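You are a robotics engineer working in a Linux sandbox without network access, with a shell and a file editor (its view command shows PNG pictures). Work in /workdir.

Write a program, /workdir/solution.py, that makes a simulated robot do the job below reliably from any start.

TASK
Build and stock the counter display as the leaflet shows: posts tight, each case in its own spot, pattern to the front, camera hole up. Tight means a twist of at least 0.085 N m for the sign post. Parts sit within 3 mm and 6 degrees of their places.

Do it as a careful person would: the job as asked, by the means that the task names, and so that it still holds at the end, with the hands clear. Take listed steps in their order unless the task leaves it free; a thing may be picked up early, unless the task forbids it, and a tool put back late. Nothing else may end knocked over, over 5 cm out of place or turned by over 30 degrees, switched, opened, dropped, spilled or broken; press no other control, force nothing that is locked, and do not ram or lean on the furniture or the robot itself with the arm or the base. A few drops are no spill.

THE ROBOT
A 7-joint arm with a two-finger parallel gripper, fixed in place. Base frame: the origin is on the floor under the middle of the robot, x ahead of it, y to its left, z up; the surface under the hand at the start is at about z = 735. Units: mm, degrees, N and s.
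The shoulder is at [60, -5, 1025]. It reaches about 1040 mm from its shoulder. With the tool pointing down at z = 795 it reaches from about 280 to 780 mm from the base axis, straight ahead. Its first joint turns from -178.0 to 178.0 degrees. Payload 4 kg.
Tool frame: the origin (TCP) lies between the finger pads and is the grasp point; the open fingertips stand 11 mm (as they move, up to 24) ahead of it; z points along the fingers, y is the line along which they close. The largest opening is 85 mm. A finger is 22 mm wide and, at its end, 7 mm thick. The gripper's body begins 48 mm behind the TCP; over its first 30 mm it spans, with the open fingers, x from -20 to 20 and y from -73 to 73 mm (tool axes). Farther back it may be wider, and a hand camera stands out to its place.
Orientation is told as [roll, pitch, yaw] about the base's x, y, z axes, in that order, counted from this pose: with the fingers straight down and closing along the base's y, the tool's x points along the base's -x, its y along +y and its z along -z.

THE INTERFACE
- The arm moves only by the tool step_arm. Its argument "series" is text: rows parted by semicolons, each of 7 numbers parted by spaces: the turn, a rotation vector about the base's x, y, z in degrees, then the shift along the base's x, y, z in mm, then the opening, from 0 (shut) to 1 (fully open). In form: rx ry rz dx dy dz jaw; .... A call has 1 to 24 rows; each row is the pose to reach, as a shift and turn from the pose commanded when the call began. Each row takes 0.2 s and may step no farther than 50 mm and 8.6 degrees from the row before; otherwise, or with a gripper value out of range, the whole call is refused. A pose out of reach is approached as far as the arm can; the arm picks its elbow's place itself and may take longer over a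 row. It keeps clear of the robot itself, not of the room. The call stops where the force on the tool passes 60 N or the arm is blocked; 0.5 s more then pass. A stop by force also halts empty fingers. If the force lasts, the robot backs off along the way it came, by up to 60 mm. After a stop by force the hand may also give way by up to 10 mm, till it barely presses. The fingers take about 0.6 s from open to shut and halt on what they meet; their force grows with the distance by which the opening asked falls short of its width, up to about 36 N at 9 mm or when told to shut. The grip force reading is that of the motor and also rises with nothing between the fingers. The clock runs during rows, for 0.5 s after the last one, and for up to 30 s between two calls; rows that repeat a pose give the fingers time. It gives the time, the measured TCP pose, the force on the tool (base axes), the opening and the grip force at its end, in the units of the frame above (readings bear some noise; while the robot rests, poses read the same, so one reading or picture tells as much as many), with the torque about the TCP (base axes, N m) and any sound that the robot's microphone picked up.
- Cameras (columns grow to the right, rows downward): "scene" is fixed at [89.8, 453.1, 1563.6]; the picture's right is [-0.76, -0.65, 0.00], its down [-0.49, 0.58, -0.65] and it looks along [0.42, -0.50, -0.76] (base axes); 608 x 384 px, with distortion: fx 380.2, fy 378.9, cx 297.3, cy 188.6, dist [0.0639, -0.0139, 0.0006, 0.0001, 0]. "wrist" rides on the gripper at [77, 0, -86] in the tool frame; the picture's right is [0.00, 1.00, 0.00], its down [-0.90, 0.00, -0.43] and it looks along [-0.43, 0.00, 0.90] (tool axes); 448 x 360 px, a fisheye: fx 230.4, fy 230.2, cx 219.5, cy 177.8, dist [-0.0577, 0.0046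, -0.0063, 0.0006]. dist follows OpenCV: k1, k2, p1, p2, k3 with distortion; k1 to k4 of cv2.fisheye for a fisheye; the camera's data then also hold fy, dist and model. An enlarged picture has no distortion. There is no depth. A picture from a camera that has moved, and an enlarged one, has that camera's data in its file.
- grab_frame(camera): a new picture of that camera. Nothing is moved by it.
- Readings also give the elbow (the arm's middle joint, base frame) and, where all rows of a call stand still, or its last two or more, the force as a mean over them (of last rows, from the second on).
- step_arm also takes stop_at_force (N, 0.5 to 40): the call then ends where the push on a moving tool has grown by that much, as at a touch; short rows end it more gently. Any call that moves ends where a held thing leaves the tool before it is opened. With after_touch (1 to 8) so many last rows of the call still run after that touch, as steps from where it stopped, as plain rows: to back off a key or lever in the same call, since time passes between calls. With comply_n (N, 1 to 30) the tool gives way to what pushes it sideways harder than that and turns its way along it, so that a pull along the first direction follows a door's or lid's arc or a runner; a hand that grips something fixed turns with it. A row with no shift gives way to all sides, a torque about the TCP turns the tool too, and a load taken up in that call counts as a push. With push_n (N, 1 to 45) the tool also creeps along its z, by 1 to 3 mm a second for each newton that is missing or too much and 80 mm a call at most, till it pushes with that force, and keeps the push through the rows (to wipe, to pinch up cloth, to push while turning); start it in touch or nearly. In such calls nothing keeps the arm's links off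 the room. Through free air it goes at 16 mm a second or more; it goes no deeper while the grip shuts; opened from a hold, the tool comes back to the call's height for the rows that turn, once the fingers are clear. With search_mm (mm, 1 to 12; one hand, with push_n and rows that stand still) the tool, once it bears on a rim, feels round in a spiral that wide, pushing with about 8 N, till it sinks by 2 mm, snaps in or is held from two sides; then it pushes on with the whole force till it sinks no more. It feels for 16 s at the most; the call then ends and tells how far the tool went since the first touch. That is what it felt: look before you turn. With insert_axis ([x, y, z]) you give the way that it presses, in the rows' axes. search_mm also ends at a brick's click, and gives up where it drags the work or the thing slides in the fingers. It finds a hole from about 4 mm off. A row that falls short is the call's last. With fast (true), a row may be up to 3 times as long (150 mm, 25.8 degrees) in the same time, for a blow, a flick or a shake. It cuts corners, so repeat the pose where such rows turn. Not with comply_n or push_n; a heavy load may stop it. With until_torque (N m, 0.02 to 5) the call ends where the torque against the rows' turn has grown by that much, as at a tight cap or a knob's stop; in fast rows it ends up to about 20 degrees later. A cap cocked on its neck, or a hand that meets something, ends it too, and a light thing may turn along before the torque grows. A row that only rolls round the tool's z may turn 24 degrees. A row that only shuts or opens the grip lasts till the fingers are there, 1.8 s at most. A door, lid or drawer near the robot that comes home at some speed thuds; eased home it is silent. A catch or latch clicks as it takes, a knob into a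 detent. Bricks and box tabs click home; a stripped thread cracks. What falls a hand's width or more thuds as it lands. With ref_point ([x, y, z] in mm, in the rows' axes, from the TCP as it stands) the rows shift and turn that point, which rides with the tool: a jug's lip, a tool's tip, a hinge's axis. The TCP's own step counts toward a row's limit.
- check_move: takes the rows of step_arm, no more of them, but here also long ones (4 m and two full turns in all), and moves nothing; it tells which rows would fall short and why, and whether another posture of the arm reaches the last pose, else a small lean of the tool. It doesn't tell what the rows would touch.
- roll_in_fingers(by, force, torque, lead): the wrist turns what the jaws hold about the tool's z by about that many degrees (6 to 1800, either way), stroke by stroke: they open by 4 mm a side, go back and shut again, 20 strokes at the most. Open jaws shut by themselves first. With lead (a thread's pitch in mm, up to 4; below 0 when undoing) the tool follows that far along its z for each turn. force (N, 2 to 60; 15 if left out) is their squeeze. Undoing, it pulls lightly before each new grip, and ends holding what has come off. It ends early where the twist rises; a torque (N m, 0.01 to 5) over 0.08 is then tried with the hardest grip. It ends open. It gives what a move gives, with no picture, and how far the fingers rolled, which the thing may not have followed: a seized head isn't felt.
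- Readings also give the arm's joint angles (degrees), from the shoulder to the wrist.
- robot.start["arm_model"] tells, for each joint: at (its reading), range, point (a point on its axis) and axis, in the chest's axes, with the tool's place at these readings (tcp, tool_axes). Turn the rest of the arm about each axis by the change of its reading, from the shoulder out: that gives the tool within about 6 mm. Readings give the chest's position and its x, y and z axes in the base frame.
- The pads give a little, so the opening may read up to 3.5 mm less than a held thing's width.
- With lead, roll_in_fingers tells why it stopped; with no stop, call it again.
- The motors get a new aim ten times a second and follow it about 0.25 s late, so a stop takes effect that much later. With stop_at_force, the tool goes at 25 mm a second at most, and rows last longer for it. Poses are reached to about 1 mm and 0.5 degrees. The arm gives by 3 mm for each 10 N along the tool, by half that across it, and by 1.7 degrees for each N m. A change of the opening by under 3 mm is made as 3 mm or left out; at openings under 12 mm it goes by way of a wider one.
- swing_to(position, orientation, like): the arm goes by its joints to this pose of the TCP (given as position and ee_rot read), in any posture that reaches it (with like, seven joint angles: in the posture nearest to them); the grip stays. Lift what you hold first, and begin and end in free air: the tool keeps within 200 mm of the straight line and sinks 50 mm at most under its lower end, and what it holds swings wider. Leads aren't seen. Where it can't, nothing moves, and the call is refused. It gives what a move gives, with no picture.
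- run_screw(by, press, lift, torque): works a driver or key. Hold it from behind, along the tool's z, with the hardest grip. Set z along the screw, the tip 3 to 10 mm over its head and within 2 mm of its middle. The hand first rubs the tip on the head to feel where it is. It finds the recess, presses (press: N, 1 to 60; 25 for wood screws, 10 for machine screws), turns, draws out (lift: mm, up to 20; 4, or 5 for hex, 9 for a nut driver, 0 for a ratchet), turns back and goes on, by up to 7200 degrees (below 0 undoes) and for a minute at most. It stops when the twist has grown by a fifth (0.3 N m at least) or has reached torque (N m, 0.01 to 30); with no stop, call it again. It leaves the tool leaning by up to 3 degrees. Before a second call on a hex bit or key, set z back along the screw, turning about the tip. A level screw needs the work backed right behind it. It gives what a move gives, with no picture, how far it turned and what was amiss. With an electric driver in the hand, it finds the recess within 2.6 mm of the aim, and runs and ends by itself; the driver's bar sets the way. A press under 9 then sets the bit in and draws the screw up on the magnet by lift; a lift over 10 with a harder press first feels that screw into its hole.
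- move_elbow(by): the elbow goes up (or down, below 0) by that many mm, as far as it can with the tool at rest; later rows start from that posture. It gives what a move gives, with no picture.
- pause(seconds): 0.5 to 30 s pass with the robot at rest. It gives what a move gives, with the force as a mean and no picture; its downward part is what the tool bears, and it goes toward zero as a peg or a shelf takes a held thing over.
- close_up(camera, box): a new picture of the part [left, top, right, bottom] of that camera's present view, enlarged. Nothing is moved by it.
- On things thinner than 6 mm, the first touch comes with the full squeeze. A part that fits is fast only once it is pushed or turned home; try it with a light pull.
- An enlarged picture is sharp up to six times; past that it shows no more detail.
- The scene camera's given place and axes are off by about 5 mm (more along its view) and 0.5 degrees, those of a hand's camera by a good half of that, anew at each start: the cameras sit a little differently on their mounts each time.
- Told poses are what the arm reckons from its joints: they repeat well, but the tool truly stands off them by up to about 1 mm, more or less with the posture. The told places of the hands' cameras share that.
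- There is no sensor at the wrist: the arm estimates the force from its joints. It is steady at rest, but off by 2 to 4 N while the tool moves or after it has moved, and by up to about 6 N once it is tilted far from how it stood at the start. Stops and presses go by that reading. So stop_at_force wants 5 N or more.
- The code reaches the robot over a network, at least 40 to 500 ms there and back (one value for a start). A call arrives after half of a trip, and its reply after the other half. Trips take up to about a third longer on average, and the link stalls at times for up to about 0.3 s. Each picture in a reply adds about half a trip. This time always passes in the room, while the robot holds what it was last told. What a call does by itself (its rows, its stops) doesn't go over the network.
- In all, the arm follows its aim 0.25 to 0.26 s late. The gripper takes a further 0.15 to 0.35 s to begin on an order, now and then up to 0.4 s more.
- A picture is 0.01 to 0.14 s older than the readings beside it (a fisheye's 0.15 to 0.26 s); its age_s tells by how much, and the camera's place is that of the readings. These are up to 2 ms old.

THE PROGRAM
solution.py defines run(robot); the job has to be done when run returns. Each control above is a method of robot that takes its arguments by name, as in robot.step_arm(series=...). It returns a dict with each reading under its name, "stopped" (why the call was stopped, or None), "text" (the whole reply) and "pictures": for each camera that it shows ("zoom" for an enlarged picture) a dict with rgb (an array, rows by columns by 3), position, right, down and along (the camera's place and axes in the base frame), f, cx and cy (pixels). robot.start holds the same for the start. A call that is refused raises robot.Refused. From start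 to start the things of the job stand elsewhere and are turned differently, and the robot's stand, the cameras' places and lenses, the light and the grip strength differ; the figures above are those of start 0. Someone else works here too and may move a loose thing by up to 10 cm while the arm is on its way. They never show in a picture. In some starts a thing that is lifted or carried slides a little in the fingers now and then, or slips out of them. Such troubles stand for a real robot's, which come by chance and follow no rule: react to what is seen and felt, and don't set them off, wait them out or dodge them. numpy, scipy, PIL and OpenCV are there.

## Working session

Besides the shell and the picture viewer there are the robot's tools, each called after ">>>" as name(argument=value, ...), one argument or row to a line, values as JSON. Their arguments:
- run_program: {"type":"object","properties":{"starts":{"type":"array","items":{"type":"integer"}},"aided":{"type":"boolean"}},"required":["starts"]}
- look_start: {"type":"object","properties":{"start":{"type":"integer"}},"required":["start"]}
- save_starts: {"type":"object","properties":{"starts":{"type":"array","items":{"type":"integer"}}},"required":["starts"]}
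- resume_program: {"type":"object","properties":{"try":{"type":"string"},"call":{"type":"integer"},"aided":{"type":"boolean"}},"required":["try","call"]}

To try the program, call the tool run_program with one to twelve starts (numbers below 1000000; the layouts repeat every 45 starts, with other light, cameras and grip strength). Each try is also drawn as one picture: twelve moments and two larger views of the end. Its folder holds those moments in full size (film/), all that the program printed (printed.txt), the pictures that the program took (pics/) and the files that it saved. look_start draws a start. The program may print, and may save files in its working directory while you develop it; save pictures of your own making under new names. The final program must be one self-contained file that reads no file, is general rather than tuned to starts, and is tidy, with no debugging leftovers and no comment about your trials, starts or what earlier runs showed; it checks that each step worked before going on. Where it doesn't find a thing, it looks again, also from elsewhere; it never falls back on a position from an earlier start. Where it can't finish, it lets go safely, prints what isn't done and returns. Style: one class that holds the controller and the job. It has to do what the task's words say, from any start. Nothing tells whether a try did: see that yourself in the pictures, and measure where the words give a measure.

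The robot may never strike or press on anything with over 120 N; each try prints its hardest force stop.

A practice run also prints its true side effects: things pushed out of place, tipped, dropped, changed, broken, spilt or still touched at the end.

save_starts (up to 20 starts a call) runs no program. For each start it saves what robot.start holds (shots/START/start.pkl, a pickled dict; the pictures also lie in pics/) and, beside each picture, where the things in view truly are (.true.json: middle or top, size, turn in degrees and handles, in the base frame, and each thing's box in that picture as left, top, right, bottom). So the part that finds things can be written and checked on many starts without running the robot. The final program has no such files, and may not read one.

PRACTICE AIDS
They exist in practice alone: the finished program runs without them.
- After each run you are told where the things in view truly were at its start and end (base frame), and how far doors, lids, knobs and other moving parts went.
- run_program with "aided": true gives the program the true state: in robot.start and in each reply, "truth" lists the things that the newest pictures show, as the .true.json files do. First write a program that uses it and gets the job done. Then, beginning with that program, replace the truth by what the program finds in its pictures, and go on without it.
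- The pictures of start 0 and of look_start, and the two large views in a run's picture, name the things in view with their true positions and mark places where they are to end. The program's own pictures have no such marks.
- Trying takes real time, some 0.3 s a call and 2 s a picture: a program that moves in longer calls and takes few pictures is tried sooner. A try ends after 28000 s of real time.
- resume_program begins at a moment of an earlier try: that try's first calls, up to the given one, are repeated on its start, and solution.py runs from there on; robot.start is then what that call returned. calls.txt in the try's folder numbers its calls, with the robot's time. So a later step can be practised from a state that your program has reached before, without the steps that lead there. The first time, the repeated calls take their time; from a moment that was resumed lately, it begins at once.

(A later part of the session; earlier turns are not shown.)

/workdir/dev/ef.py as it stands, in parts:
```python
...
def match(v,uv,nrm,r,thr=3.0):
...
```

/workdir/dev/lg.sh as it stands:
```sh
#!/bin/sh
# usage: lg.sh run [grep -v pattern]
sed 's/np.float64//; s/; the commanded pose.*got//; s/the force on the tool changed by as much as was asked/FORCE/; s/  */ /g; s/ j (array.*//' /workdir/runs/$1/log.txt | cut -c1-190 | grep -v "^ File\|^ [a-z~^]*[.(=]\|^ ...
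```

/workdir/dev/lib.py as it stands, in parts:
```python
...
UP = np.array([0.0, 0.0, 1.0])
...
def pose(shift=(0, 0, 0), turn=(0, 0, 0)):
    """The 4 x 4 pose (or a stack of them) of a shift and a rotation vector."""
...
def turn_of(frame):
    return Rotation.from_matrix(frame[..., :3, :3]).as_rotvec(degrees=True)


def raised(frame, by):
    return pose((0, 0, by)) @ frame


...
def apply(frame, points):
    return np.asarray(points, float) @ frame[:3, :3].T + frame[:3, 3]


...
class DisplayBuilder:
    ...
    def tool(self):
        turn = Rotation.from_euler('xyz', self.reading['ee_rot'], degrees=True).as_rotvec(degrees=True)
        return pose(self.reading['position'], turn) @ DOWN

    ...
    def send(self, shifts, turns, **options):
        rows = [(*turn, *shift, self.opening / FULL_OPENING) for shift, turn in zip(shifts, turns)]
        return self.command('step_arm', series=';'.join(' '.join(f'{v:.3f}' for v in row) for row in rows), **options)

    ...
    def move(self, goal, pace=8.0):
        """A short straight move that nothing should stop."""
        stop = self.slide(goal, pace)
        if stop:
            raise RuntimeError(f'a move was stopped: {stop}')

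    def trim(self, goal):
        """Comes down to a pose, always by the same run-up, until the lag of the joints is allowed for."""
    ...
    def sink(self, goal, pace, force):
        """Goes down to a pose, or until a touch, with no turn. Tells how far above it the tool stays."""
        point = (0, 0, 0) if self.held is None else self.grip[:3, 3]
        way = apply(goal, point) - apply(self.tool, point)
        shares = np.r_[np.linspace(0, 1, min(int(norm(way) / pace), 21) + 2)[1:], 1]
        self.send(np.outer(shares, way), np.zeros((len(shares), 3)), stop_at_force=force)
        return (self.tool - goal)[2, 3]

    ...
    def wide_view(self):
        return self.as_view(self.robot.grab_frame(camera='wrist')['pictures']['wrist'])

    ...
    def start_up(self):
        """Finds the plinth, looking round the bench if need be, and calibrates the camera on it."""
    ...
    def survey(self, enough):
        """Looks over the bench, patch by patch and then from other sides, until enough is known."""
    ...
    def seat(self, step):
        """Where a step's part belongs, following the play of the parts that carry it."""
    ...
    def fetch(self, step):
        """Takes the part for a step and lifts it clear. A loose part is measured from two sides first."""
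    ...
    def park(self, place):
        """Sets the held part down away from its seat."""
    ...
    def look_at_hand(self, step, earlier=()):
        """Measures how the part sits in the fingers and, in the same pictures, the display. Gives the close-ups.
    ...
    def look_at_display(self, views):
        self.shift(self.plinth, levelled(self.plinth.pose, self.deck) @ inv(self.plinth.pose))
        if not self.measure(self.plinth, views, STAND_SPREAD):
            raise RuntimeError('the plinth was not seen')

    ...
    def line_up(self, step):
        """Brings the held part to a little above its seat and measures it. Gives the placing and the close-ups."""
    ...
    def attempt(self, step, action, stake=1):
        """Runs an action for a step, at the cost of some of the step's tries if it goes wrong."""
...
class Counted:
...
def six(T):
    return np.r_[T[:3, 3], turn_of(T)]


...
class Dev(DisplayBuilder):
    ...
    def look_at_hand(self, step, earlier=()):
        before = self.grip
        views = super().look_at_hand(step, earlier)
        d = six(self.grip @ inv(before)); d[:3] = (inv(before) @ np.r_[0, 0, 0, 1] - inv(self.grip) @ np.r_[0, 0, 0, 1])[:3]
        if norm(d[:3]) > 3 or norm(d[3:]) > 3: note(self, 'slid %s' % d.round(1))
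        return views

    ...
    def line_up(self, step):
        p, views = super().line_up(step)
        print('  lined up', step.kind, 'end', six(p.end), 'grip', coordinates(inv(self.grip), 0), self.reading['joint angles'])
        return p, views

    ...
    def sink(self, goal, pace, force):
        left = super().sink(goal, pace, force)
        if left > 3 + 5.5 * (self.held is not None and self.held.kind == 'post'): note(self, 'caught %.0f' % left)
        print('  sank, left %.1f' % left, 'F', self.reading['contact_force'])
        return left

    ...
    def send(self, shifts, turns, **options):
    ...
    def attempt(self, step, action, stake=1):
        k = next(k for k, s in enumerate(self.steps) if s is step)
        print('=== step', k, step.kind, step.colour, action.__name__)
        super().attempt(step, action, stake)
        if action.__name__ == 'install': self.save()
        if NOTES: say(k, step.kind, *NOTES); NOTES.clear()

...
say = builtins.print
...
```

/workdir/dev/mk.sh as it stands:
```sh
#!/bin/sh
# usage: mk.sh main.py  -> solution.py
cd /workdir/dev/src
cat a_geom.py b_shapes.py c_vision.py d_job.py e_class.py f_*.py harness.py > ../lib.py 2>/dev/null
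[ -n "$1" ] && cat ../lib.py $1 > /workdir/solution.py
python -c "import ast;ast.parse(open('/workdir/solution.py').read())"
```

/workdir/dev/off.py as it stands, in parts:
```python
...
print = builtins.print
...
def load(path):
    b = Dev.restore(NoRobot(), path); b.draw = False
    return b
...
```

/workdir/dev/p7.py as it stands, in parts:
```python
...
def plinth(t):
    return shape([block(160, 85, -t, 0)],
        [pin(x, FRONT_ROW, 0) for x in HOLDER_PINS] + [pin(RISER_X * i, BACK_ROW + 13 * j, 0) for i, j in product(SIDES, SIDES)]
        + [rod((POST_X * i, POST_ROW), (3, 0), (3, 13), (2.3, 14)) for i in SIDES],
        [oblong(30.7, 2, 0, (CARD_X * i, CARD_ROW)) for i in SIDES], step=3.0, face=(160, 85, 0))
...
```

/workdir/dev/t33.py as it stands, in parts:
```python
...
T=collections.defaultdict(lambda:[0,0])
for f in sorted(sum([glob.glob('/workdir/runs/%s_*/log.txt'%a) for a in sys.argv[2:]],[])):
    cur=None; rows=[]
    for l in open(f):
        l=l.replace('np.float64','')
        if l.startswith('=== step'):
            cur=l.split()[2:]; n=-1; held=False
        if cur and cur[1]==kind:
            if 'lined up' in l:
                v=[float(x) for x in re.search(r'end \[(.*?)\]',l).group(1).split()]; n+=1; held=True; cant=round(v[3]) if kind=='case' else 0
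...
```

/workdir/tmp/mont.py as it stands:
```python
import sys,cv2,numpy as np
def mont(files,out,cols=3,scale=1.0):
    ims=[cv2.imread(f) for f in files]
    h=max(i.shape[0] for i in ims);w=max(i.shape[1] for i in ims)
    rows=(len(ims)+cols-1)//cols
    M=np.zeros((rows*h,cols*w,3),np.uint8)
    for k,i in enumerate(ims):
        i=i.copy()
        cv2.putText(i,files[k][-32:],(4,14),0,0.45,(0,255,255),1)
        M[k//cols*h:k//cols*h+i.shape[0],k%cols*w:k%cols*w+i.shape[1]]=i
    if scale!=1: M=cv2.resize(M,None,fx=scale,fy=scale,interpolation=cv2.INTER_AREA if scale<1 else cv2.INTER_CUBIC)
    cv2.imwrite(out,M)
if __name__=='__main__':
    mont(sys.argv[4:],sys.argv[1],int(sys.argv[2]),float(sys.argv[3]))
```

```bash
cd /workdir/dev; cat > t34.py <<'E'
from off import *
import re
rows=[]
for f in sorted(sum([glob.glob('/workdir/runs/%s_*/log.txt'%a) for a in sys.argv[1:]],[])):
    d=os.path.dirname(f); cur=None
    for l in open(f):
        l=l.replace('np.float64','')
        if l.startswith('=== step'): cur=l.split()[2:]; n=-1; held=False; fits=[]
        if cur and cur[1]=='case':
            m=re.match(r'\s*\[(\d+)\] fit#(\d+) (case|holder) ',l)
            if m: fits.append((int(m.group(1)),int(m.group(2)),m.group(3)))
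            if 'lined up' in l: n+=1; held=True
            if 'sank' in l and held and n<1:
                left=float(l.split()[2]); out=[]
                for c,k,kind in [x for x in fits if x[2]=='case'][-2:]:
                    r=pickle.load(open(f'{d}/fits/{c:03d}_{k}_case.pkl','rb'))
                    g=inv(r['views'][0]['tool'])@r['change']@r['members'][0]['pose']
                    s=np.sign(g[1,1]); 
                    out+=[s*apply(g,(30,0,0))[1],s*apply(g,(-30,0,0))[1],s*apply(g,(33,0,140))[1],r['share']]
                side=np.sign((inv(r['members'][0]['pose'])@r['views'][0]['camera'])[0,3])
                c,k,_=[x for x in fits if x[2]=='holder'][-1]
                r=pickle.load(open(f'{d}/fits/{c:03d}_{k}_holder.pkl','rb')); pl=next(p for p in r['parts'] if p['kind']=='plinth')
                h=inv(pl['pose'])@r['change']@r['members'][0]['pose']
                rows.append((int(cur[0]),left>6,d[-12:].split('/')[-1],side,*out,h[1,3]-(28 if int(cur[0])<15 else -30)))
            if 'let go' in l: held=False
for r in sorted(rows): print(r[0],'X' if r[1] else '.',r[2][:11].ljust(11),'%+d'%r[3],' '.join('%5.2f'%v for v in r[4:]))
E
python t34.py 029 033
```

```text
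12 . 029_start11 -1  0.95  0.41  0.69  0.89  0.91  0.37  0.77  0.86  1.45
12 . 029_start2  +1 -0.52 -0.39 -0.10  0.86 -0.26  0.23 -0.41  0.86 -1.76
12 . 029_start6  +1  0.44  1.16 -0.26  0.94  0.65  1.54 -0.41  0.86 -0.59
12 . 029_start7  -1  2.75  1.83  1.52  0.93  2.77  1.88  1.63  0.91  0.17
12 . 029_start8  -1  1.85  1.13  0.94  0.90  2.07  1.26  1.11  0.93  0.10
12 . 029_start9  -1  2.79  1.54  1.70  0.79  1.59  0.98  1.58  0.89  1.30
12 . 033_start1  -1  1.78  0.80  1.30  0.70  2.15  1.04  1.55  0.79  0.59
12 . 033_start10 -1  1.96  1.16  1.58  0.76  1.60  0.93  1.53  0.84  0.23
12 . 033_start12 -1  1.39  0.84  1.09  0.44  1.59  0.85  1.54  0.74  1.29
12 . 033_start13 -1  0.81  0.26  0.74  0.72  0.92  0.33  0.80  0.77  1.45
12 . 033_start14 -1  1.08  0.52  0.68  0.58  1.22  0.62  0.79  0.84  0.30
12 . 033_start6  -1  2.10  1.11  1.52  0.63  2.11  1.13  1.58  0.69  0.63
12 X 029_start15 -1  2.35  1.22  1.49  0.91  2.23  1.10  1.67  0.89  0.72
12 X 029_start5  -1  0.59  0.18  0.55  0.96  0.75  0.27  0.60  0.94 -0.13
12 X 033_start0  -1  2.16  1.29  1.44  0.75  1.79  1.07  1.36  0.80 -0.01
12 X 033_start9  -1  1.96  1.03  1.51  0.73  1.58  0.86  1.46  0.70  1.43
13 . 029_start11 +1  0.05  1.21 -0.10  0.85  0.04  1.25 -0.17  0.84 -0.18
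13 . 029_start2  +1  0.14  0.87 -0.35  0.71  0.73  1.60 -0.40  0.66 -0.61
13 . 029_start5  +1  1.14  2.99 -0.80  0.63  0.28  1.78 -0.46  0.85 -0.38
13 . 029_start6  +1  0.31  0.99 -0.29  0.91  0.40  1.39 -0.49  0.87 -0.72
13 . 029_start7  +1  0.58  1.61 -0.16  0.93  0.66  1.99 -0.40  0.87 -0.51
13 . 029_start8  +1  0.80  1.81 -0.14  0.87  0.89  2.01 -0.23  0.87  0.02
13 . 033_start12 +1  0.69  1.25  0.03  0.80  0.67  1.29  0.08  0.78 -0.58
13 . 033_start9  +1  0.04  0.76 -0.22  0.73  0.16  1.22 -0.50  0.81 -0.21
13 X 029_start15 +1  0.40  1.16 -0.28  0.94  0.48  1.41 -0.40  0.90 -0.37
13 X 029_start9  +1  0.30  1.00 -0.31  0.87  0.59  1.69 -0.56  0.86  0.29
13 X 033_start0  +1  0.79  1.77 -0.09  0.64  0.95  2.06 -0.27  0.57 -1.17
13 X 033_start1  +1  0.34  1.09 -0.33  0.88  0.56  1.64 -0.43  0.83  0.27
13 X 033_start10 +1  0.81  0.91 -0.22  0.96  0.93  1.60 -0.64  0.85 -0.29
13 X 033_start13 +1  0.57  1.56 -0.35  0.84  0.55  1.95 -0.66  0.89  0.11
13 X 033_start14 +1  0.13  0.72 -0.28  0.74  0.31  1.45 -0.34  0.84  0.32
13 X 033_start14 +1  0.96  2.49 -0.22  0.84  1.01  2.55 -0.27  0.83  0.31
13 X 033_start6  +1 -0.50  0.31 -0.36  0.57 -0.16  1.18 -1.25  0.84 -0.28
14 . 029_start11 +1  0.73  1.76 -0.05  0.89  0.85  1.97 -0.05  0.83 -1.10
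14 . 029_start5  +1  0.07  1.09 -0.17  0.86  0.24  1.44 -0.36  0.82 -0.82
14 . 029_start7  +1  0.14  1.13 -0.06  0.89  0.22  1.34 -0.15  0.83 -0.93
14 . 029_start8  +1  0.54  1.50 -0.10  0.85  0.71  1.69 -0.08  0.87  0.10
14 . 033_start12 +1  1.56  2.86  0.10  0.93  1.38  2.74 -0.08  0.82 -0.97
14 . 033_start13 +1  0.38  1.28 -0.28  0.83  0.37  1.29 -0.38  0.84  0.05
14 . 033_start14 +1  1.11  2.59 -0.24  0.93  1.11  2.53 -0.38  0.89  0.46
14 . 033_start6  +1 -0.63 -1.02 -0.15  0.85 -0.06  0.59 -0.95  0.92 -0.93
14 . 033_start9  +1  0.56  1.23 -0.21  0.84  0.77  1.66 -0.35  0.82  0.24
14 X 029_start6  +1  0.31  0.91 -0.22  0.88  0.37  1.06 -0.41  0.85 -1.03
14 X 029_start9  +1  0.22  1.48 -0.48  0.72  0.16  1.23 -0.49  0.75  0.57
14 X 033_start0  +1  1.24  2.35 -0.00  0.49  1.44  2.83 -0.28  0.91  0.23
14 X 033_start1  +1  0.71  1.82 -0.14  0.87  0.84  2.11 -0.31  0.94 -0.25
14 X 033_start10 +1  0.30  1.07 -0.13  0.93  0.51  1.55 -0.19  0.91 -0.19
15 . 029_start11 -1  0.99  0.48  0.90  0.89  0.64  0.25  0.73  0.86  0.21
15 . 029_start5  -1  1.08  0.56  0.66  0.85  1.09  0.62  0.57  0.84  0.34
15 . 029_start6  -1  1.60  0.62  1.32  0.97  1.33  0.49  1.20  0.95 -0.14
15 . 029_start7  -1  1.99  1.29  1.21  0.94  1.62  1.11  1.20  0.91 -0.01
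15 . 029_start8  -1  1.82  1.04  1.03  0.91  1.71  0.97  1.06  0.89  0.18
15 . 029_start9  -1  1.29  0.33  1.32  0.83  0.81  0.29  1.34  0.83  0.72
15 . 033_start0  -1  2.18  1.27  1.50  0.77  1.98  1.12  1.48  0.80  0.13
15 . 033_start10 -1  1.31  0.70  1.00  0.80  0.90  0.54  0.88  0.78  0.17
15 . 033_start12 -1  1.89  1.10  1.39  0.79  1.70  1.07  1.38  0.81  0.00
15 . 033_start13 -1  0.18 -0.42  0.84  0.53  0.33 -0.42  0.95  0.83  0.03
15 . 033_start14 -1  1.67  1.03  0.81  0.94  1.49  0.90  0.75  0.94  0.05
15 . 033_start6  -1  2.22  1.08  1.61  0.79  2.41  1.30  1.89  0.75  0.22
15 . 033_start9  -1  1.22  0.44  1.16  0.79  0.87  0.38  1.07  0.78  0.20
16 . 029_start11 +1  0.58  1.64  0.03  0.88  0.69  1.79  0.14  0.82 -1.12
16 . 029_start5  +1  0.18  1.24 -0.11  0.91  0.35  1.65 -0.23  0.87 -0.76
16 . 029_start6  +1  0.79  1.61 -0.17  0.87  0.91  1.90 -0.21  0.88 -0.75
16 . 029_start7  +1  0.41  2.21 -0.62  0.70  0.36  1.96 -0.83  0.88 -1.18
16 . 029_start8  +1  0.22  1.09 -0.02  0.91  0.20  1.08 -0.14  0.90 -0.66
16 . 033_start0  +1 -0.06  0.67 -0.25  0.67  0.03  1.03 -0.35  0.97 -0.90
16 . 033_start1  +1  0.18  0.72 -0.22  0.91  0.15  0.77 -0.24  0.92 -1.08
16 . 033_start12 +1 -1.11 -0.27  0.08  0.37 -1.19 -0.49  0.37  0.91 -0.80
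16 . 033_start13 +1 -0.75 -0.08 -0.21  0.82 -0.75  0.04 -0.37  0.78 -0.96
16 . 033_start14 +1  0.28  1.30 -0.17  0.65  0.39  1.73 -0.31  0.94 -0.68
16 . 033_start6  +1 -1.14 -0.75 -0.43  0.72 -1.05 -0.36 -0.70  0.80 -0.87
16 . 033_start9  +1 -1.29 -0.45 -0.15  0.30 -1.45 -0.44 -0.56  0.93 -0.77
16 X 029_start9  +1  2.07  3.84 -0.92  0.68  1.67  3.44 -0.90  0.68  0.70
17 . 029_start11 +1  0.07  1.09  0.06  0.78 -0.32  0.69  0.05  0.85 -0.77
17 . 029_start5  +1 -0.09  0.67 -0.18  0.96  0.13  1.23 -0.14  0.88 -0.71
17 . 029_start6  +1 -0.80 -0.22 -0.33  0.82 -0.72 -0.19 -0.26  0.82 -0.65
17 . 029_start7  +1  0.83  1.20 -0.04  0.65  0.64  0.99  0.00  0.67 -0.98
17 . 029_start8  +1 -1.19 -0.67 -0.22  0.90 -1.07 -0.34 -0.33  0.89 -0.50
17 . 033_start0  +1 -1.62 -1.59 -0.32  0.88 -1.10 -0.76 -0.43  0.72 -0.63
17 . 033_start10 +1 -0.80 -0.58 -0.11  0.79 -0.67 -0.30 -0.02  0.68 -0.60
17 . 033_start12 +1 -1.02 -0.77  0.07  0.80 -0.85 -0.55  0.14  0.76 -0.61
17 . 033_start13 +1 -0.49 -0.52 -0.32  0.82 -0.46 -0.26 -0.52  0.81 -0.58
17 . 033_start14 +1  0.21  0.74 -0.22  0.94  0.38  1.27 -0.35  0.95 -0.22
17 . 033_start6  +1 -0.75 -0.81 -0.24  0.90 -0.65 -0.44 -0.57  0.84 -0.47
17 . 033_start9  +1 -0.86 -0.79 -0.15  0.81 -0.85 -0.75 -0.16  0.75 -0.66
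```

```bash
cd /workdir/dev; cat > src/main_win2.py <<'E'
def run(robot):
    import copy
    b = Dev(Counted(robot)); b.draw = False
    b.start_up(); b.survey(b.complete); b.draw = True
    S = b.steps
    for k in (2, 3, 4, 6, 9):
        for _ in range(3):
            if S[k].part is not None and S[k].part.lost: b.attempt(S[k], b.track_down)
            if not S[k].done: b.attempt(S[k], b.install)
    for colour in ('orange', 'blue'):
        c = copy.copy(S[13]); c.colour = colour; c.part = None
        try:
            b.fetch(c)
            for k in (13, 16):
                c.seat, c.on, out = S[k].seat, S[k].on, []
                for y in (0, 0.5, -0.5, 1, -1, 1.5, -1.5, 2.1, -2.1):
                    placing, views = b.line_up(c)
                    enter = pose((0, y, 2.5)) @ placing.enter
                    b.move(raised(b.seat(c) @ enter @ inv(b.grip), 1.5))
                    b.look_at_hand(c, views)
                    b.trim(b.seat(c) @ enter @ inv(b.grip))
                    at = (inv(b.seat(c)) @ b.tool @ b.grip @ inv(enter))
                    left = b.sink(raised(b.seat(c) @ enter @ inv(b.grip), -13), 1.2, 6)
                    after = (inv(b.seat(c)) @ b.tool @ b.grip @ inv(enter))
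                    b.move(raised(b.seat(c) @ enter @ inv(b.grip), 2), 2.0)
                    out.append((y, '%.1f:%.0f(%.1f,h%.1f)' % (y, 13 - left, after[1, 3], (inv(b.plinth.pose @ c.on[0].seat) @ c.on[0].part.pose)[1, 3])))
                say(colour, k, 'cant %.0f' % turn_of(placing.end)[0], 'side', np.sign(inv(b.grip)[0, 3]), *[t for _, t in sorted(out)])
            b.park(b.source)
        except RuntimeError as e:
            say('trouble', e); return
E
./mk.sh main_win2.py
```

```text
(no output)
```

>>> run_program(
  starts=[14,6,13],
)

```text
start 14: the program ran to its end; ended at 1229 s after 792 calls; force stops 0; side effects: none; picture: runs/034_start14/film.png
truly, at the start (base frame, mm): display plinth middle [480.0, 279.0, 756.0], turned -45.0 degrees; white riser middle [583.0, -59.0, 774.0], turned 154.0 degrees; white riser middle [524.0, -36.0, 774.0], turned 110.0 degrees; display shelf middle [370.0, 170.0, 749.0], turned -45.0 degrees; header sign middle [738.0, 35.0, 782.0], turned 45.0 degrees; yellow price card middle [604.0, 63.0, 770.0], turned -45.0 degrees; red offer card middle [639.0, 99.0, 770.0], turned -45.0 degrees; purple case holder middle [197.0, 334.0, 754.0], turned 131.0 degrees; teal wave phone case middle [200.0, 529.0, 822.0], turned -45.0 degrees; purple case holder middle [226.0, 365.0, 754.0], turned -45.0 degrees; orange dotted phone case middle [94.0, 423.0, 822.0], turned -45.0 degrees; purple case holder middle [261.0, 400.0, 754.0], turned -45.0 degrees; yellow star phone case middle [235.0, 564.0, 822.0], turned -45.0 degrees; purple case holder middle [297.0, 435.0, 754.0], turned -45.0 degrees; white heart phone case middle [129.0, 459.0, 822.0], turned -45.0 degrees; purple case holder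 middle [574.0, 463.0, 748.0], turned 161.0 degrees
truly, at the end (base frame, mm): display plinth middle [480.0, 279.0, 756.0], turned -45.0 degrees; white riser middle [606.0, 193.0, 792.0], turned -45.0 degrees; white riser middle [394.0, 405.0, 792.0], turned 135.0 degrees; display shelf middle [500.0, 299.0, 827.0], turned 135.0 degrees; header sign middle [738.0, 35.0, 782.0], turned 45.0 degrees; yellow price card middle [604.0, 63.0, 770.0], turned -45.0 degrees; red offer card middle [639.0, 99.0, 770.0], turned -45.0 degrees; purple case holder middle [197.0, 334.0, 754.0], turned 131.0 degrees; teal wave phone case middle [200.0, 529.0, 822.0], turned -45.0 degrees; purple case holder middle [226.0, 365.0, 754.0], turned -45.0 degrees; orange dotted phone case middle [93.0, 424.0, 822.0], turned -45.0 degrees; purple case holder middle [261.0, 400.0, 754.0], turned -45.0 degrees; yellow star phone case middle [235.0, 564.0, 822.0], turned -45.0 degrees; purple case holder middle [297.0, 435.0, 754.0], turned -45.0 degrees; white heart phone case middle [129.0, 459.0, 822.0], turned -45.0 degrees; purple case holder middle [500.0, 299.0, 842.0], turned 135.0 degrees
9 holder holder: the fingers met something
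orange 13 cant 0 side -1.0 -2.1:1(-0.2,h0.3) -1.5:2(-0.1,h0.6) -1.0:6(0.3,h0.5) -0.5:13(0.2,h0.6) 0.0:13(0.4,h0.5) 0.5:10(0.6,h0.3) 1.0:13(0.2,h0.8) 1.5:5(-0.7,h0.4) 2.1:1(0.4,h0.3)
orange 16 cant 0 side -1.0 -2.1:2(0.3,h0.6) -1.5:2(0.2,h0.6) -1.0:13(0.9,h0.7) -0.5:13(0.5,h0.7) 0.0:5(0.8,h0.3) 0.5:13(-0.1,h0.6) 1.0:4(0.3,h0.6) 1.5:5(0.6,h0.6) 2.1:2(-0.1,h0.6)
blue 13 cant 0 side -1.0 -2.1:0(-0.1,h1.2) -1.5:1(0.3,h1.3) -1.0:0(-0.7,h0.5) -0.5:13(-0.0,h0.4) 0.0:13(0.9,h-0.1) 0.5:13(-0.4,h0.4) 1.0:14(0.2,h0.3) 1.5:13(0.1,h0.4) 2.1:1(-0.1,h1.1)
blue 16 cant 0 side -1.0 -2.1:1(0.8,h0.5) -1.5:1(-0.0,h0.7) -1.0:1(0.1,h0.3) -0.5:13(1.0,h0.6) 0.0:13(0.3,h0.6) 0.5:13(0.1,h0.6) 1.0:4(0.5,h0.6) 1.5:4(-0.3,h0.4) 2.1:1(0.7,h0.7)

start 6: the program ran to its end; ended at 1373 s after 749 calls; force stops 0; side effects: none; picture: runs/034_start6/film.png
truly, at the start (base frame, mm): display plinth middle [471.0, 358.0, 756.0], turned -45.0 degrees; white riser middle [614.0, -3.0, 774.0], turned 142.0 degrees; white riser middle [543.0, 57.0, 774.0], turned -10.0 degrees; display shelf middle [362.0, 248.0, 749.0], turned -45.0 degrees; header sign middle [730.0, 115.0, 782.0], turned 45.0 degrees; yellow price card middle [595.0, 142.0, 770.0], turned -45.0 degrees; red offer card middle [631.0, 178.0, 770.0], turned -45.0 degrees; purple case holder middle [181.0, 406.0, 754.0], turned -45.0 degrees; teal wave phone case middle [189.0, 606.0, 822.0], turned -45.0 degrees; purple case holder middle [216.0, 441.0, 754.0], turned -45.0 degrees; orange dotted phone case middle [83.0, 499.0, 822.0], turned -45.0 degrees; purple case holder middle [251.0, 477.0, 754.0], turned -45.0 degrees; yellow star phone case middle [224.0, 641.0, 822.0], turned -45.0 degrees; purple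 case holder middle [286.0, 512.0, 754.0], turned -45.0 degrees; white heart phone case middle [118.0, 535.0, 822.0], turned -45.0 degrees; purple case holder middle [584.0, 460.0, 752.0], turned -140.0 degrees
truly, at the end (base frame, mm): display plinth middle [471.0, 358.0, 756.0], turned -45.0 degrees; white riser middle [597.0, 272.0, 792.0], turned -45.0 degrees; white riser middle [384.0, 483.0, 792.0], turned -45.0 degrees; display shelf middle [490.0, 377.0, 827.0], turned 135.0 degrees; header sign middle [730.0, 115.0, 782.0], turned 45.0 degrees; yellow price card middle [595.0, 142.0, 770.0], turned -45.0 degrees; red offer card middle [631.0, 178.0, 770.0], turned -45.0 degrees; purple case holder middle [181.0, 406.0, 754.0], turned -45.0 degrees; teal wave phone case middle [189.0, 606.0, 822.0], turned -45.0 degrees; purple case holder middle [216.0, 441.0, 754.0], turned -45.0 degrees; orange dotted phone case middle [83.0, 500.0, 822.0], turned -44.0 degrees; purple case holder middle [251.0, 477.0, 754.0], turned -45.0 degrees; yellow star phone case middle [226.0, 643.0, 822.0], turned -45.0 degrees; purple case holder middle [286.0, 512.0, 754.0], turned -45.0 degrees; white heart phone case middle [118.0, 535.0, 822.0], turned -45.0 degrees; purple case holder middle [450.0, 337.0, 772.0], turned 135.0 degrees
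orange 13 cant 0 side 1.0 -2.1:2(0.2,h-0.4) -1.5:3(0.1,h-0.3) -1.0:3(-0.3,h-0.8) -0.5:8(0.4,h-0.2) 0.0:14(0.1,h0.3) 0.5:9(0.2,h0.0) 1.0:6(0.1,h-1.0) 1.5:10(-0.3,h-0.9) 2.1:6(-0.4,h-0.5)
orange 16 cant 0 side 1.0 -2.1:1(0.3,h-0.6) -1.5:4(1.5,h-0.4) -1.0:1(-0.2,h-0.5) -0.5:14(1.1,h-0.5) 0.0:6(0.6,h-1.2) 0.5:13(0.0,h-0.9) 1.0:6(-0.5,h-0.2) 1.5:1(0.7,h-0.6) 2.1:1(0.1,h-0.5)
blue 13 cant 0 side 1.0 -2.1:1(-0.2,h-0.5) -1.5:1(-0.2,h0.2) -1.0:1(-0.7,h-0.6) -0.5:4(0.8,h-0.8) 0.0:13(0.5,h-0.4) 0.5:13(0.2,h-0.3) 1.0:5(0.2,h-1.0) 1.5:4(0.0,h-0.6) 2.1:1(-0.4,h-0.3)
blue 16 cant 0 side 1.0 -2.1:1(-0.2,h0.1) -1.5:1(0.6,h-0.5) -1.0:13(0.4,h0.0) -0.5:14(1.1,h-0.3) 0.0:13(0.2,h-0.5) 0.5:13(-0.4,h-0.1) 1.0:12(0.5,h-0.4) 1.5:2(0.4,h-0.2) 2.1:13(-0.6,h-0.9)

start 13: the program ran to its end; ended at 1170 s after 571 calls; force stops 0; side effects: show orange is still touched; picture: runs/034_start13/film.png
truly, at the start (base frame, mm): display plinth middle [475.0, -95.0, 756.0], turned -90.0 degrees; white riser middle [280.0, -332.0, 774.0], turned -3.0 degrees; white riser middle [340.0, -478.0, 774.0], turned -24.0 degrees; display shelf middle [320.0, -95.0, 749.0], turned -90.0 degrees; header sign middle [485.0, -450.0, 782.0], turned 0.0 degrees; yellow price card middle [410.0, -335.0, 770.0], turned -90.0 degrees; red offer card middle [460.0, -335.0, 770.0], turned -90.0 degrees; purple case holder middle [305.0, 145.0, 754.0], turned -90.0 degrees; teal wave phone case middle [453.0, 280.0, 822.0], turned -90.0 degrees; purple case holder middle [355.0, 145.0, 754.0], turned -90.0 degrees; orange dotted phone case middle [303.0, 280.0, 822.0], turned -90.0 degrees; purple case holder middle [405.0, 145.0, 754.0], turned -90.0 degrees; yellow star phone case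 middle [503.0, 280.0, 822.0], turned -90.0 degrees; purple case holder middle [455.0, 145.0, 754.0], turned -90.0 degrees; white heart phone case middle [353.0, 280.0, 822.0], turned -90.0 degrees; purple case holder middle [634.0, -61.0, 748.0], turned -112.0 degrees
truly, at the end (base frame, mm): display plinth middle [475.0, -95.0, 756.0], turned -90.0 degrees; white riser middle [503.0, 55.0, 792.0], turned 90.0 degrees; white riser middle [503.0, -245.0, 792.0], turned -90.0 degrees; display shelf middle [503.0, -95.0, 827.0], turned 90.0 degrees; header sign middle [485.0, -450.0, 782.0], turned 0.0 degrees; yellow price card middle [410.0, -335.0, 770.0], turned -90.0 degrees; red offer card middle [460.0, -335.0, 770.0], turned -90.0 degrees; purple case holder middle [305.0, 145.0, 754.0], turned -90.0 degrees; teal wave phone case middle [453.0, 280.0, 822.0], turned -90.0 degrees; purple case holder middle [355.0, 145.0, 754.0], turned -90.0 degrees; orange dotted phone case middle [303.0, 281.0, 839.0], turned -90.0 degrees; purple case holder middle [405.0, 145.0, 754.0], turned -90.0 degrees; yellow star phone case middle [503.0, 280.0, 822.0], turned -90.0 degrees; purple case holder middle [455.0, 145.0, 754.0], turned -90.0 degrees; white heart phone case middle [353.0, 280.0, 822.0], turned -90.0 degrees; purple case holder middle [503.0, -95.0, 842.0], turned 90.0 degrees
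6 holder holder: the fingers did not close on the part
9 holder [205] LEFT holder: the part slipped out
9 holder [213] found [-235.   63.  -17.] up [0. 0. 1.]
orange 13 cant 0 side 1.0 -2.1:1(0.6,h-0.3) -1.5:2(0.0,h-0.3) -1.0:2(-0.1,h-0.2) -0.5:4(0.2,h-0.5) 0.0:9(0.1,h-0.3) 0.5:4(-0.3,h-0.6) 1.0:5(-0.1,h-0.7) 1.5:7(-0.2,h-0.4) 2.1:2(-0.2,h-0.6)
orange 16 cant 0 side 1.0 -2.1:2(0.4,h0.1) -1.5:2(0.3,h0.1) -1.0:6(0.3,h-0.2) -0.5:5(0.9,h-0.4) 0.0:4(0.2,h-0.6) 0.5:8(0.5,h-0.5) 1.0:4(0.5,h-0.5) 1.5:5(0.6,h-0.6) 2.1:2(-0.2,h0.0)
trouble the part could not be set down
```

```bash
cd /workdir/dev; ./lg.sh 034_start13 | grep "case\|sank" | sed -n '1,24p'; ls ../runs/034_start13/ov | grep case | head -12 | tr '\n' ' '
```

```text
 sank, left 0.0 F [0.0, 0.6, -0.4]
 sank, left 0.3 F [-0.9, 0.4, -1.4]
 sank, left -0.4 F [0.7, 0.8, 0.1]
 sank, left 0.3 F [-0.7, 2.5, -0.3]
 sank, left -0.2 F [-1.6, 0.9, 0.4]
 sank, left 0.4 F [-0.8, 1.2, 0.6]
 sank, left 0.1 F [-1.2, 1.4, 0.5]
 sank, left -0.5 F [-1.9, 1.7, -0.2]
 sank, left 0.0 F [-2.2, 1.2, 1.2]
 sank, left -0.5 F [-1.8, 1.4, 0.1]
 sank, left -0.6 F [-1.8, 1.3, 0.2]
 sank, left 0.3 F [-1.9, 1.5, 0.2]
 [248] fit#164 case 0.76 d=[-1.29 0.14 0.46 1.3 -0.02 0.09] -> [306.08 280.35 745.35 1.83 -1.89 -90. ]
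 take case orange hold [ 33. 0. 151.5 0. 0. 180. ] cost 4.7 tool [299.82 247.45 896.74 -0.04 -2.37 89.98]
 sank, left 0.2 F [-0.6, 1.2, -1.3]
 [263] fit#165 case 0.78 d=[-0.36 0.24 -0.09 -0.01 -0.01 0.51] -> [474.67 -93.69 892.27 3.48 3.54 -90.26]
 lined up case end [-0.85 0. 3.45 0. 4.5 0. ] grip [ 33.4 0.25 151.79 0.01 0.04 -179.49] [-9.9, 19.5, 16.7, 84.3, -9.7, 79.1, -61.9]
 [267] fit#168 case 0.73 d=[ 0.37 0.07 -0.84 0. -0.01 0.34] -> [503.19 -94.21 861.33 4.01 3.5 -90.01]
 sank, left 4.0 F [1.1, 0.7, 0.8]
 [277] fit#171 case 0.54 d=[-0.76 -0.02 0.07 0.19 -0.03 0.2 ] -> [475.43 -91.88 892.24 3.99 3.55 -89.71]
 lined up case end [-0.85 0. 3.45 0. 4.5 0. ] grip [ 32.47 0.37 150.94 -0.19 -0.59 -178.94] [-10.1, 19.5, 16.7, 84.5, -10.1, 78.9, -60.6]
 [281] fit#174 case 0.85 d=[ 0.31 -0. -1.05 -0.05 0.01 0.03] -> [502.96 -95.76 861.02 3.43 3.29 -90.65]
 sank, left 9.2 F [-1.3, 2.2, 0.0]
 [291] fit#177 case 0.67 d=[-0.31 0.15 1.21 0.43 -0. -0.05] -> [475.59 -92.69 890.57 3.93 3.27 -90.7 ]
248_164_case0.jpg 263_165_case0.jpg 263_165_case1.jpg 267_168_case0.jpg 267_168_case1.jpg 267_168_case2.jpg 267_168_case3.jpg 277_171_case0.jpg 277_171_case1.jpg 281_174_case0.jpg 281_174_case1.jpg 281_174_case2.jpg 
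```

```bash
cd /workdir/runs/034_start13/ov; python /workdir/tmp/mont.py /workdir/tmp/a.png 2 0.85 281_174_case0.jpg 281_174_case1.jpg
```

```text
(no output)
```

View /workdir/tmp/a.png

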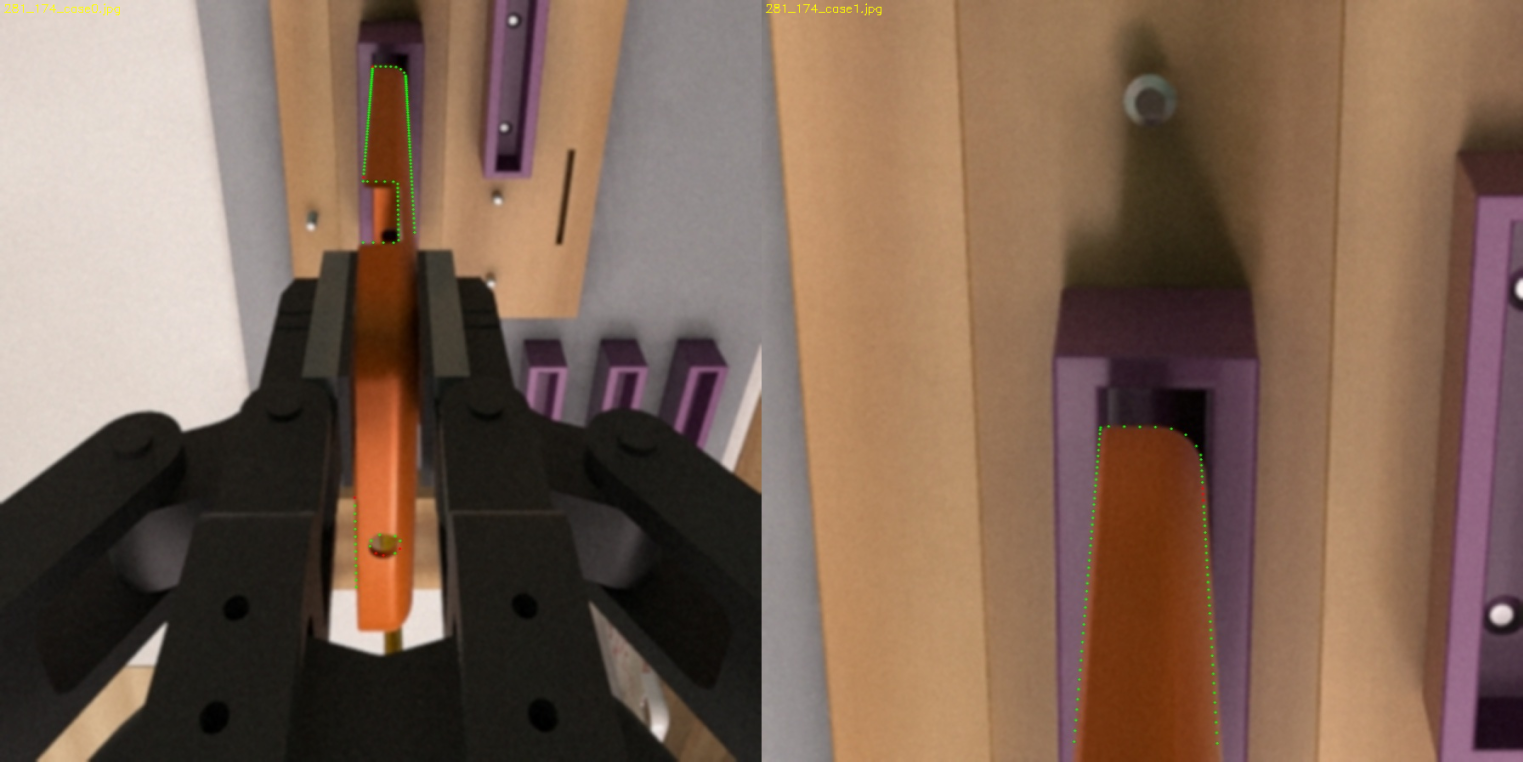

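```bash
cd /workdir/dev; cat > src/main_win2.py <<'E'
def run(robot):
    import copy
    b = Dev(Counted(robot)); b.draw = False
    b.start_up(); b.survey(b.complete); b.draw = True
    S = b.steps
    for k in (9,):
        for _ in range(3):
            if S[k].part is not None and S[k].part.lost: b.attempt(S[k], b.track_down)
            if not S[k].done: b.attempt(S[k], b.install)
    c = copy.copy(S[16]); c.colour = 'orange'; c.part = None
    b.fetch(c)
    def probe(x, y, yaw, mode=None):
        placing, views = b.line_up(c)
        side = np.sign(inv(b.grip)[0, 3])
        enter = pose((x * side, y, 2.5)) @ pose((30 * side, 0, 0), yaw * side * UP) @ pose((-30 * side, 0, 0)) @ placing.enter
        b.move(raised(b.seat(c) @ enter @ inv(b.grip), 1.5))
        b.look_at_hand(c, views)
        b.trim(b.seat(c) @ enter @ inv(b.grip))
        at = six(inv(b.seat(c)) @ b.tool @ b.grip @ inv(pose((x * side, y, 2.5)) @ placing.enter))
        z0 = b.tool[2, 3]
        left = b.sink(raised(b.seat(c) @ enter @ inv(b.grip), -15), 1.2, 6)
        text = '%.0f(w%.1f)' % (15 - left, at[5] * side)
        if mode and left > 3:
            p0 = b.plinth.pose.copy(); t0 = b.reading['clock']
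            if mode == 'search':
                b.send(np.zeros((2, 3)), np.zeros((2, 3)), push_n=6, search_mm=3, insert_axis=[0, 0, -1])
            else:
                ph = np.arange(1, 21); ax = b.seat(c)[:3, 1]
                ref = (apply(b.tool @ b.grip, (30 * side, 0, 0)) - b.tool[:3, 3]).tolist()
                b.send(np.outer(2.0 * np.sin(ph * np.pi / 5) * (ph <= 20), ax), np.outer(1.5 * np.sin(ph * np.pi / 10), UP), push_n=5, ref_point=ref)
            text += '>%.0f[%s t%.0f F%s]' % (z0 - b.tool[2, 3], (b.reading['stopped'] or '')[:60], b.reading['clock'] - t0, b.reading['contact_force'])
            b.move(raised(b.tool, 10), 2.0)
            b.move(raised(b.seat(c) @ enter @ inv(b.grip), 2), 2.0)
            b.look_at_display([b.wide_view()])
            text += 'p%.1f' % norm((b.plinth.pose - p0)[:2, 3])
        else:
            b.move(raised(b.seat(c) @ enter @ inv(b.grip), 2), 2.0)
        return text
    try:
        say('yaw', *['%.1f:%s' % (w, probe(0, 0.2, w)) for w in (-1.8, -1.2, -0.6, 0, 0.6, 1.2, 1.8)])
        say('x', *['%.1f:%s' % (x, probe(x, 0.2, 0)) for x in (-3, -2, -1, 0, 1, 2, 3)])
        for mode in ('wiggle', 'search'):
            for n in ((0, 1.8, 0), (0, -1.5, 0), (0, 0, 1.5), (0, 0, -1.5)):
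                say(mode, n, probe(*n, mode))
    except RuntimeError as e:
        say('trouble', e)
E
./mk.sh main_win2.py
```

```text
(no output)
```

>>> run_program(
  starts=[13,6],
)

```text
start 13: the program ran to its end; ended at 770 s after 413 calls; force stops 0; side effects: show orange is still touched; picture: runs/035_start13/film.png
truly, at the start (base frame, mm): display plinth middle [475.0, -95.0, 756.0], turned -90.0 degrees; white riser middle [280.0, -332.0, 774.0], turned -3.0 degrees; white riser middle [340.0, -478.0, 774.0], turned -24.0 degrees; display shelf middle [320.0, -95.0, 749.0], turned -90.0 degrees; header sign middle [485.0, -450.0, 782.0], turned 0.0 degrees; yellow price card middle [410.0, -335.0, 770.0], turned -90.0 degrees; red offer card middle [460.0, -335.0, 770.0], turned -90.0 degrees; purple case holder middle [305.0, 145.0, 754.0], turned -90.0 degrees; teal wave phone case middle [453.0, 280.0, 822.0], turned -90.0 degrees; purple case holder middle [355.0, 145.0, 754.0], turned -90.0 degrees; orange dotted phone case middle [303.0, 280.0, 822.0], turned -90.0 degrees; purple case holder middle [405.0, 145.0, 754.0], turned -90.0 degrees; yellow star phone case middle [503.0, 280.0, 822.0], turned -90.0 degrees; purple case holder middle [455.0, 145.0, 754.0], turned -90.0 degrees; white heart phone case middle [353.0, 280.0, 822.0], turned -90.0 degrees; purple case holder middle [634.0, -61.0, 748.0], turned -112.0 degrees
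truly, at the end (base frame, mm): display plinth middle [475.0, -95.0, 756.0], turned -90.0 degrees; white riser middle [280.0, -332.0, 774.0], turned -3.0 degrees; white riser middle [340.0, -478.0, 774.0], turned -24.0 degrees; display shelf middle [320.0, -95.0, 749.0], turned -90.0 degrees; header sign middle [485.0, -450.0, 782.0], turned 0.0 degrees; yellow price card middle [410.0, -335.0, 770.0], turned -90.0 degrees; red offer card middle [460.0, -335.0, 770.0], turned -90.0 degrees; purple case holder middle [305.0, 145.0, 754.0], turned -90.0 degrees; teal wave phone case middle [453.0, 280.0, 822.0], turned -90.0 degrees; purple case holder middle [355.0, 145.0, 754.0], turned -90.0 degrees; orange dotted phone case middle [445.0, -99.0, 868.0], turned -90.0 degrees; purple case holder middle [405.0, 145.0, 754.0], turned -90.0 degrees; yellow star phone case middle [503.0, 280.0, 822.0], turned -90.0 degrees; purple case holder middle [455.0, 145.0, 754.0], turned -90.0 degrees; white heart phone case middle [353.0, 280.0, 822.0], turned -90.0 degrees; purple case holder middle [445.0, -94.0, 772.0], turned 90.0 degrees
yaw -1.8:5(w-2.1) -1.2:4(w-1.4) -0.6:4(w-1.1) 0.0:16(w0.3) 0.6:5(w0.6) 1.2:7(w1.0) 1.8:5(w1.7)
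x -3.0:12(w-0.2) -2.0:15(w-0.1) -1.0:5(w0.3) 0.0:4(w-0.0) 1.0:7(w0.2) 2.0:4(w-0.4) 3.0:5(w-0.0)
wiggle (0, 1.8, 0) 2(w0.2)>2[ t5 F[-2.1, 0.4, 5.2]]p0.4
wiggle (0, -1.5, 0) 2(w0.2)>2[ t5 F[-1.0, 0.3, 6.2]]p0.2
wiggle (0, 0, 1.5) 5(w1.5)>21[ t5 F[-0.1, -0.8, 6.3]]p0.3
wiggle (0, 0, -1.5) 3(w-1.8)>2[ t5 F[-1.6, 1.8, 5.1]]p0.4
search (0, 1.8, 0) 6(w-0.1)>23[stopped in row 2: it sank and bears again, or is held from t t4 F[0.2, 1.0, -0.4]]p0.4
search (0, -1.5, 0) 3(w0.0)>5[ t18 F[-0.1, 3.2, 5.1]]p0.6
search (0, 0, 1.5) 8(w1.6)>22[stopped in row 2: it sank and bears again, or is held from t t6 F[-0.9, 1.3, 1.1]]p0.3
search (0, 0, -1.5) 15(w-1.4)

start 6: the program ran to its end; ended at 766 s after 410 calls; force stops 0; side effects: show orange is still touched; picture: runs/035_start6/film.png
truly, at the start (base frame, mm): display plinth middle [471.0, 358.0, 756.0], turned -45.0 degrees; white riser middle [614.0, -3.0, 774.0], turned 142.0 degrees; white riser middle [543.0, 57.0, 774.0], turned -10.0 degrees; display shelf middle [362.0, 248.0, 749.0], turned -45.0 degrees; header sign middle [730.0, 115.0, 782.0], turned 45.0 degrees; yellow price card middle [595.0, 142.0, 770.0], turned -45.0 degrees; red offer card middle [631.0, 178.0, 770.0], turned -45.0 degrees; purple case holder middle [181.0, 406.0, 754.0], turned -45.0 degrees; teal wave phone case middle [189.0, 606.0, 822.0], turned -45.0 degrees; purple case holder middle [216.0, 441.0, 754.0], turned -45.0 degrees; orange dotted phone case middle [83.0, 499.0, 822.0], turned -45.0 degrees; purple case holder middle [251.0, 477.0, 754.0], turned -45.0 degrees; yellow star phone case middle [224.0, 641.0, 822.0], turned -45.0 degrees; purple case holder middle [286.0, 512.0, 754.0], turned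 -45.0 degrees; white heart phone case middle [118.0, 535.0, 822.0], turned -45.0 degrees; purple case holder middle [584.0, 460.0, 752.0], turned -140.0 degrees
truly, at the end (base frame, mm): display plinth middle [471.0, 358.0, 756.0], turned -45.0 degrees; white riser middle [614.0, -3.0, 774.0], turned 142.0 degrees; white riser middle [543.0, 57.0, 774.0], turned -10.0 degrees; display shelf middle [362.0, 248.0, 749.0], turned -45.0 degrees; header sign middle [730.0, 115.0, 782.0], turned 45.0 degrees; yellow price card middle [595.0, 142.0, 770.0], turned -45.0 degrees; red offer card middle [631.0, 178.0, 770.0], turned -45.0 degrees; purple case holder middle [181.0, 406.0, 754.0], turned -45.0 degrees; teal wave phone case middle [189.0, 606.0, 822.0], turned -45.0 degrees; purple case holder middle [216.0, 441.0, 754.0], turned -45.0 degrees; orange dotted phone case middle [453.0, 334.0, 866.0], turned -45.0 degrees; purple case holder middle [251.0, 477.0, 754.0], turned -45.0 degrees; yellow star phone case middle [224.0, 641.0, 822.0], turned -45.0 degrees; purple case holder middle [286.0, 512.0, 754.0], turned -45.0 degrees; white heart phone case middle [118.0, 535.0, 822.0], turned -45.0 degrees; purple case holder middle [584.0, 460.0, 752.0], turned -140.0 degrees
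yaw -1.8:5(w-1.6) -1.2:9(w-1.3) -0.6:7(w-0.4) 0.0:15(w0.4) 0.6:15(w0.3) 1.2:6(w1.5) 1.8:4(w1.9)
x -3.0:13(w-0.1) -2.0:5(w0.4) -1.0:14(w0.1) 0.0:15(w0.2) 1.0:15(w-0.2) 2.0:6(w0.3) 3.0:15(w-0.1)
wiggle (0, 1.8, 0) 2(w0.3)>15[ t5 F[0.4, 0.1, 1.5]]p0.3
wiggle (0, -1.5, 0) 1(w0.1)>10[ t5 F[1.1, 2.1, 3.1]]p0.1
wiggle (0, 0, 1.5) 3(w1.9)>4[ t5 F[1.0, 2.0, 5.6]]p0.4
wiggle (0, 0, -1.5) 4(w-1.5)>9[ t5 F[1.1, 1.0, 3.5]]p0.4
search (0, 1.8, 0) 4(w-0.4)>20[stopped in row 2: it sank and bears again, or is held from t t6 F[0.7, -0.1, 2.0]]p0.2
search (0, -1.5, 0) 1(w0.1)>2[ t18 F[2.5, 1.2, 7.9]]p0.5
search (0, 0, 1.5) 7(w1.6)>21[stopped in row 2: it sank and bears again, or is held from t t6 F[-1.6, 1.6, 1.6]]p0.2
search (0, 0, -1.5) 9(w-1.6)>19[stopped in row 2: it sank and bears again, or is held from t t4 F[1.9, -1.5, 1.2]]p0.4
```

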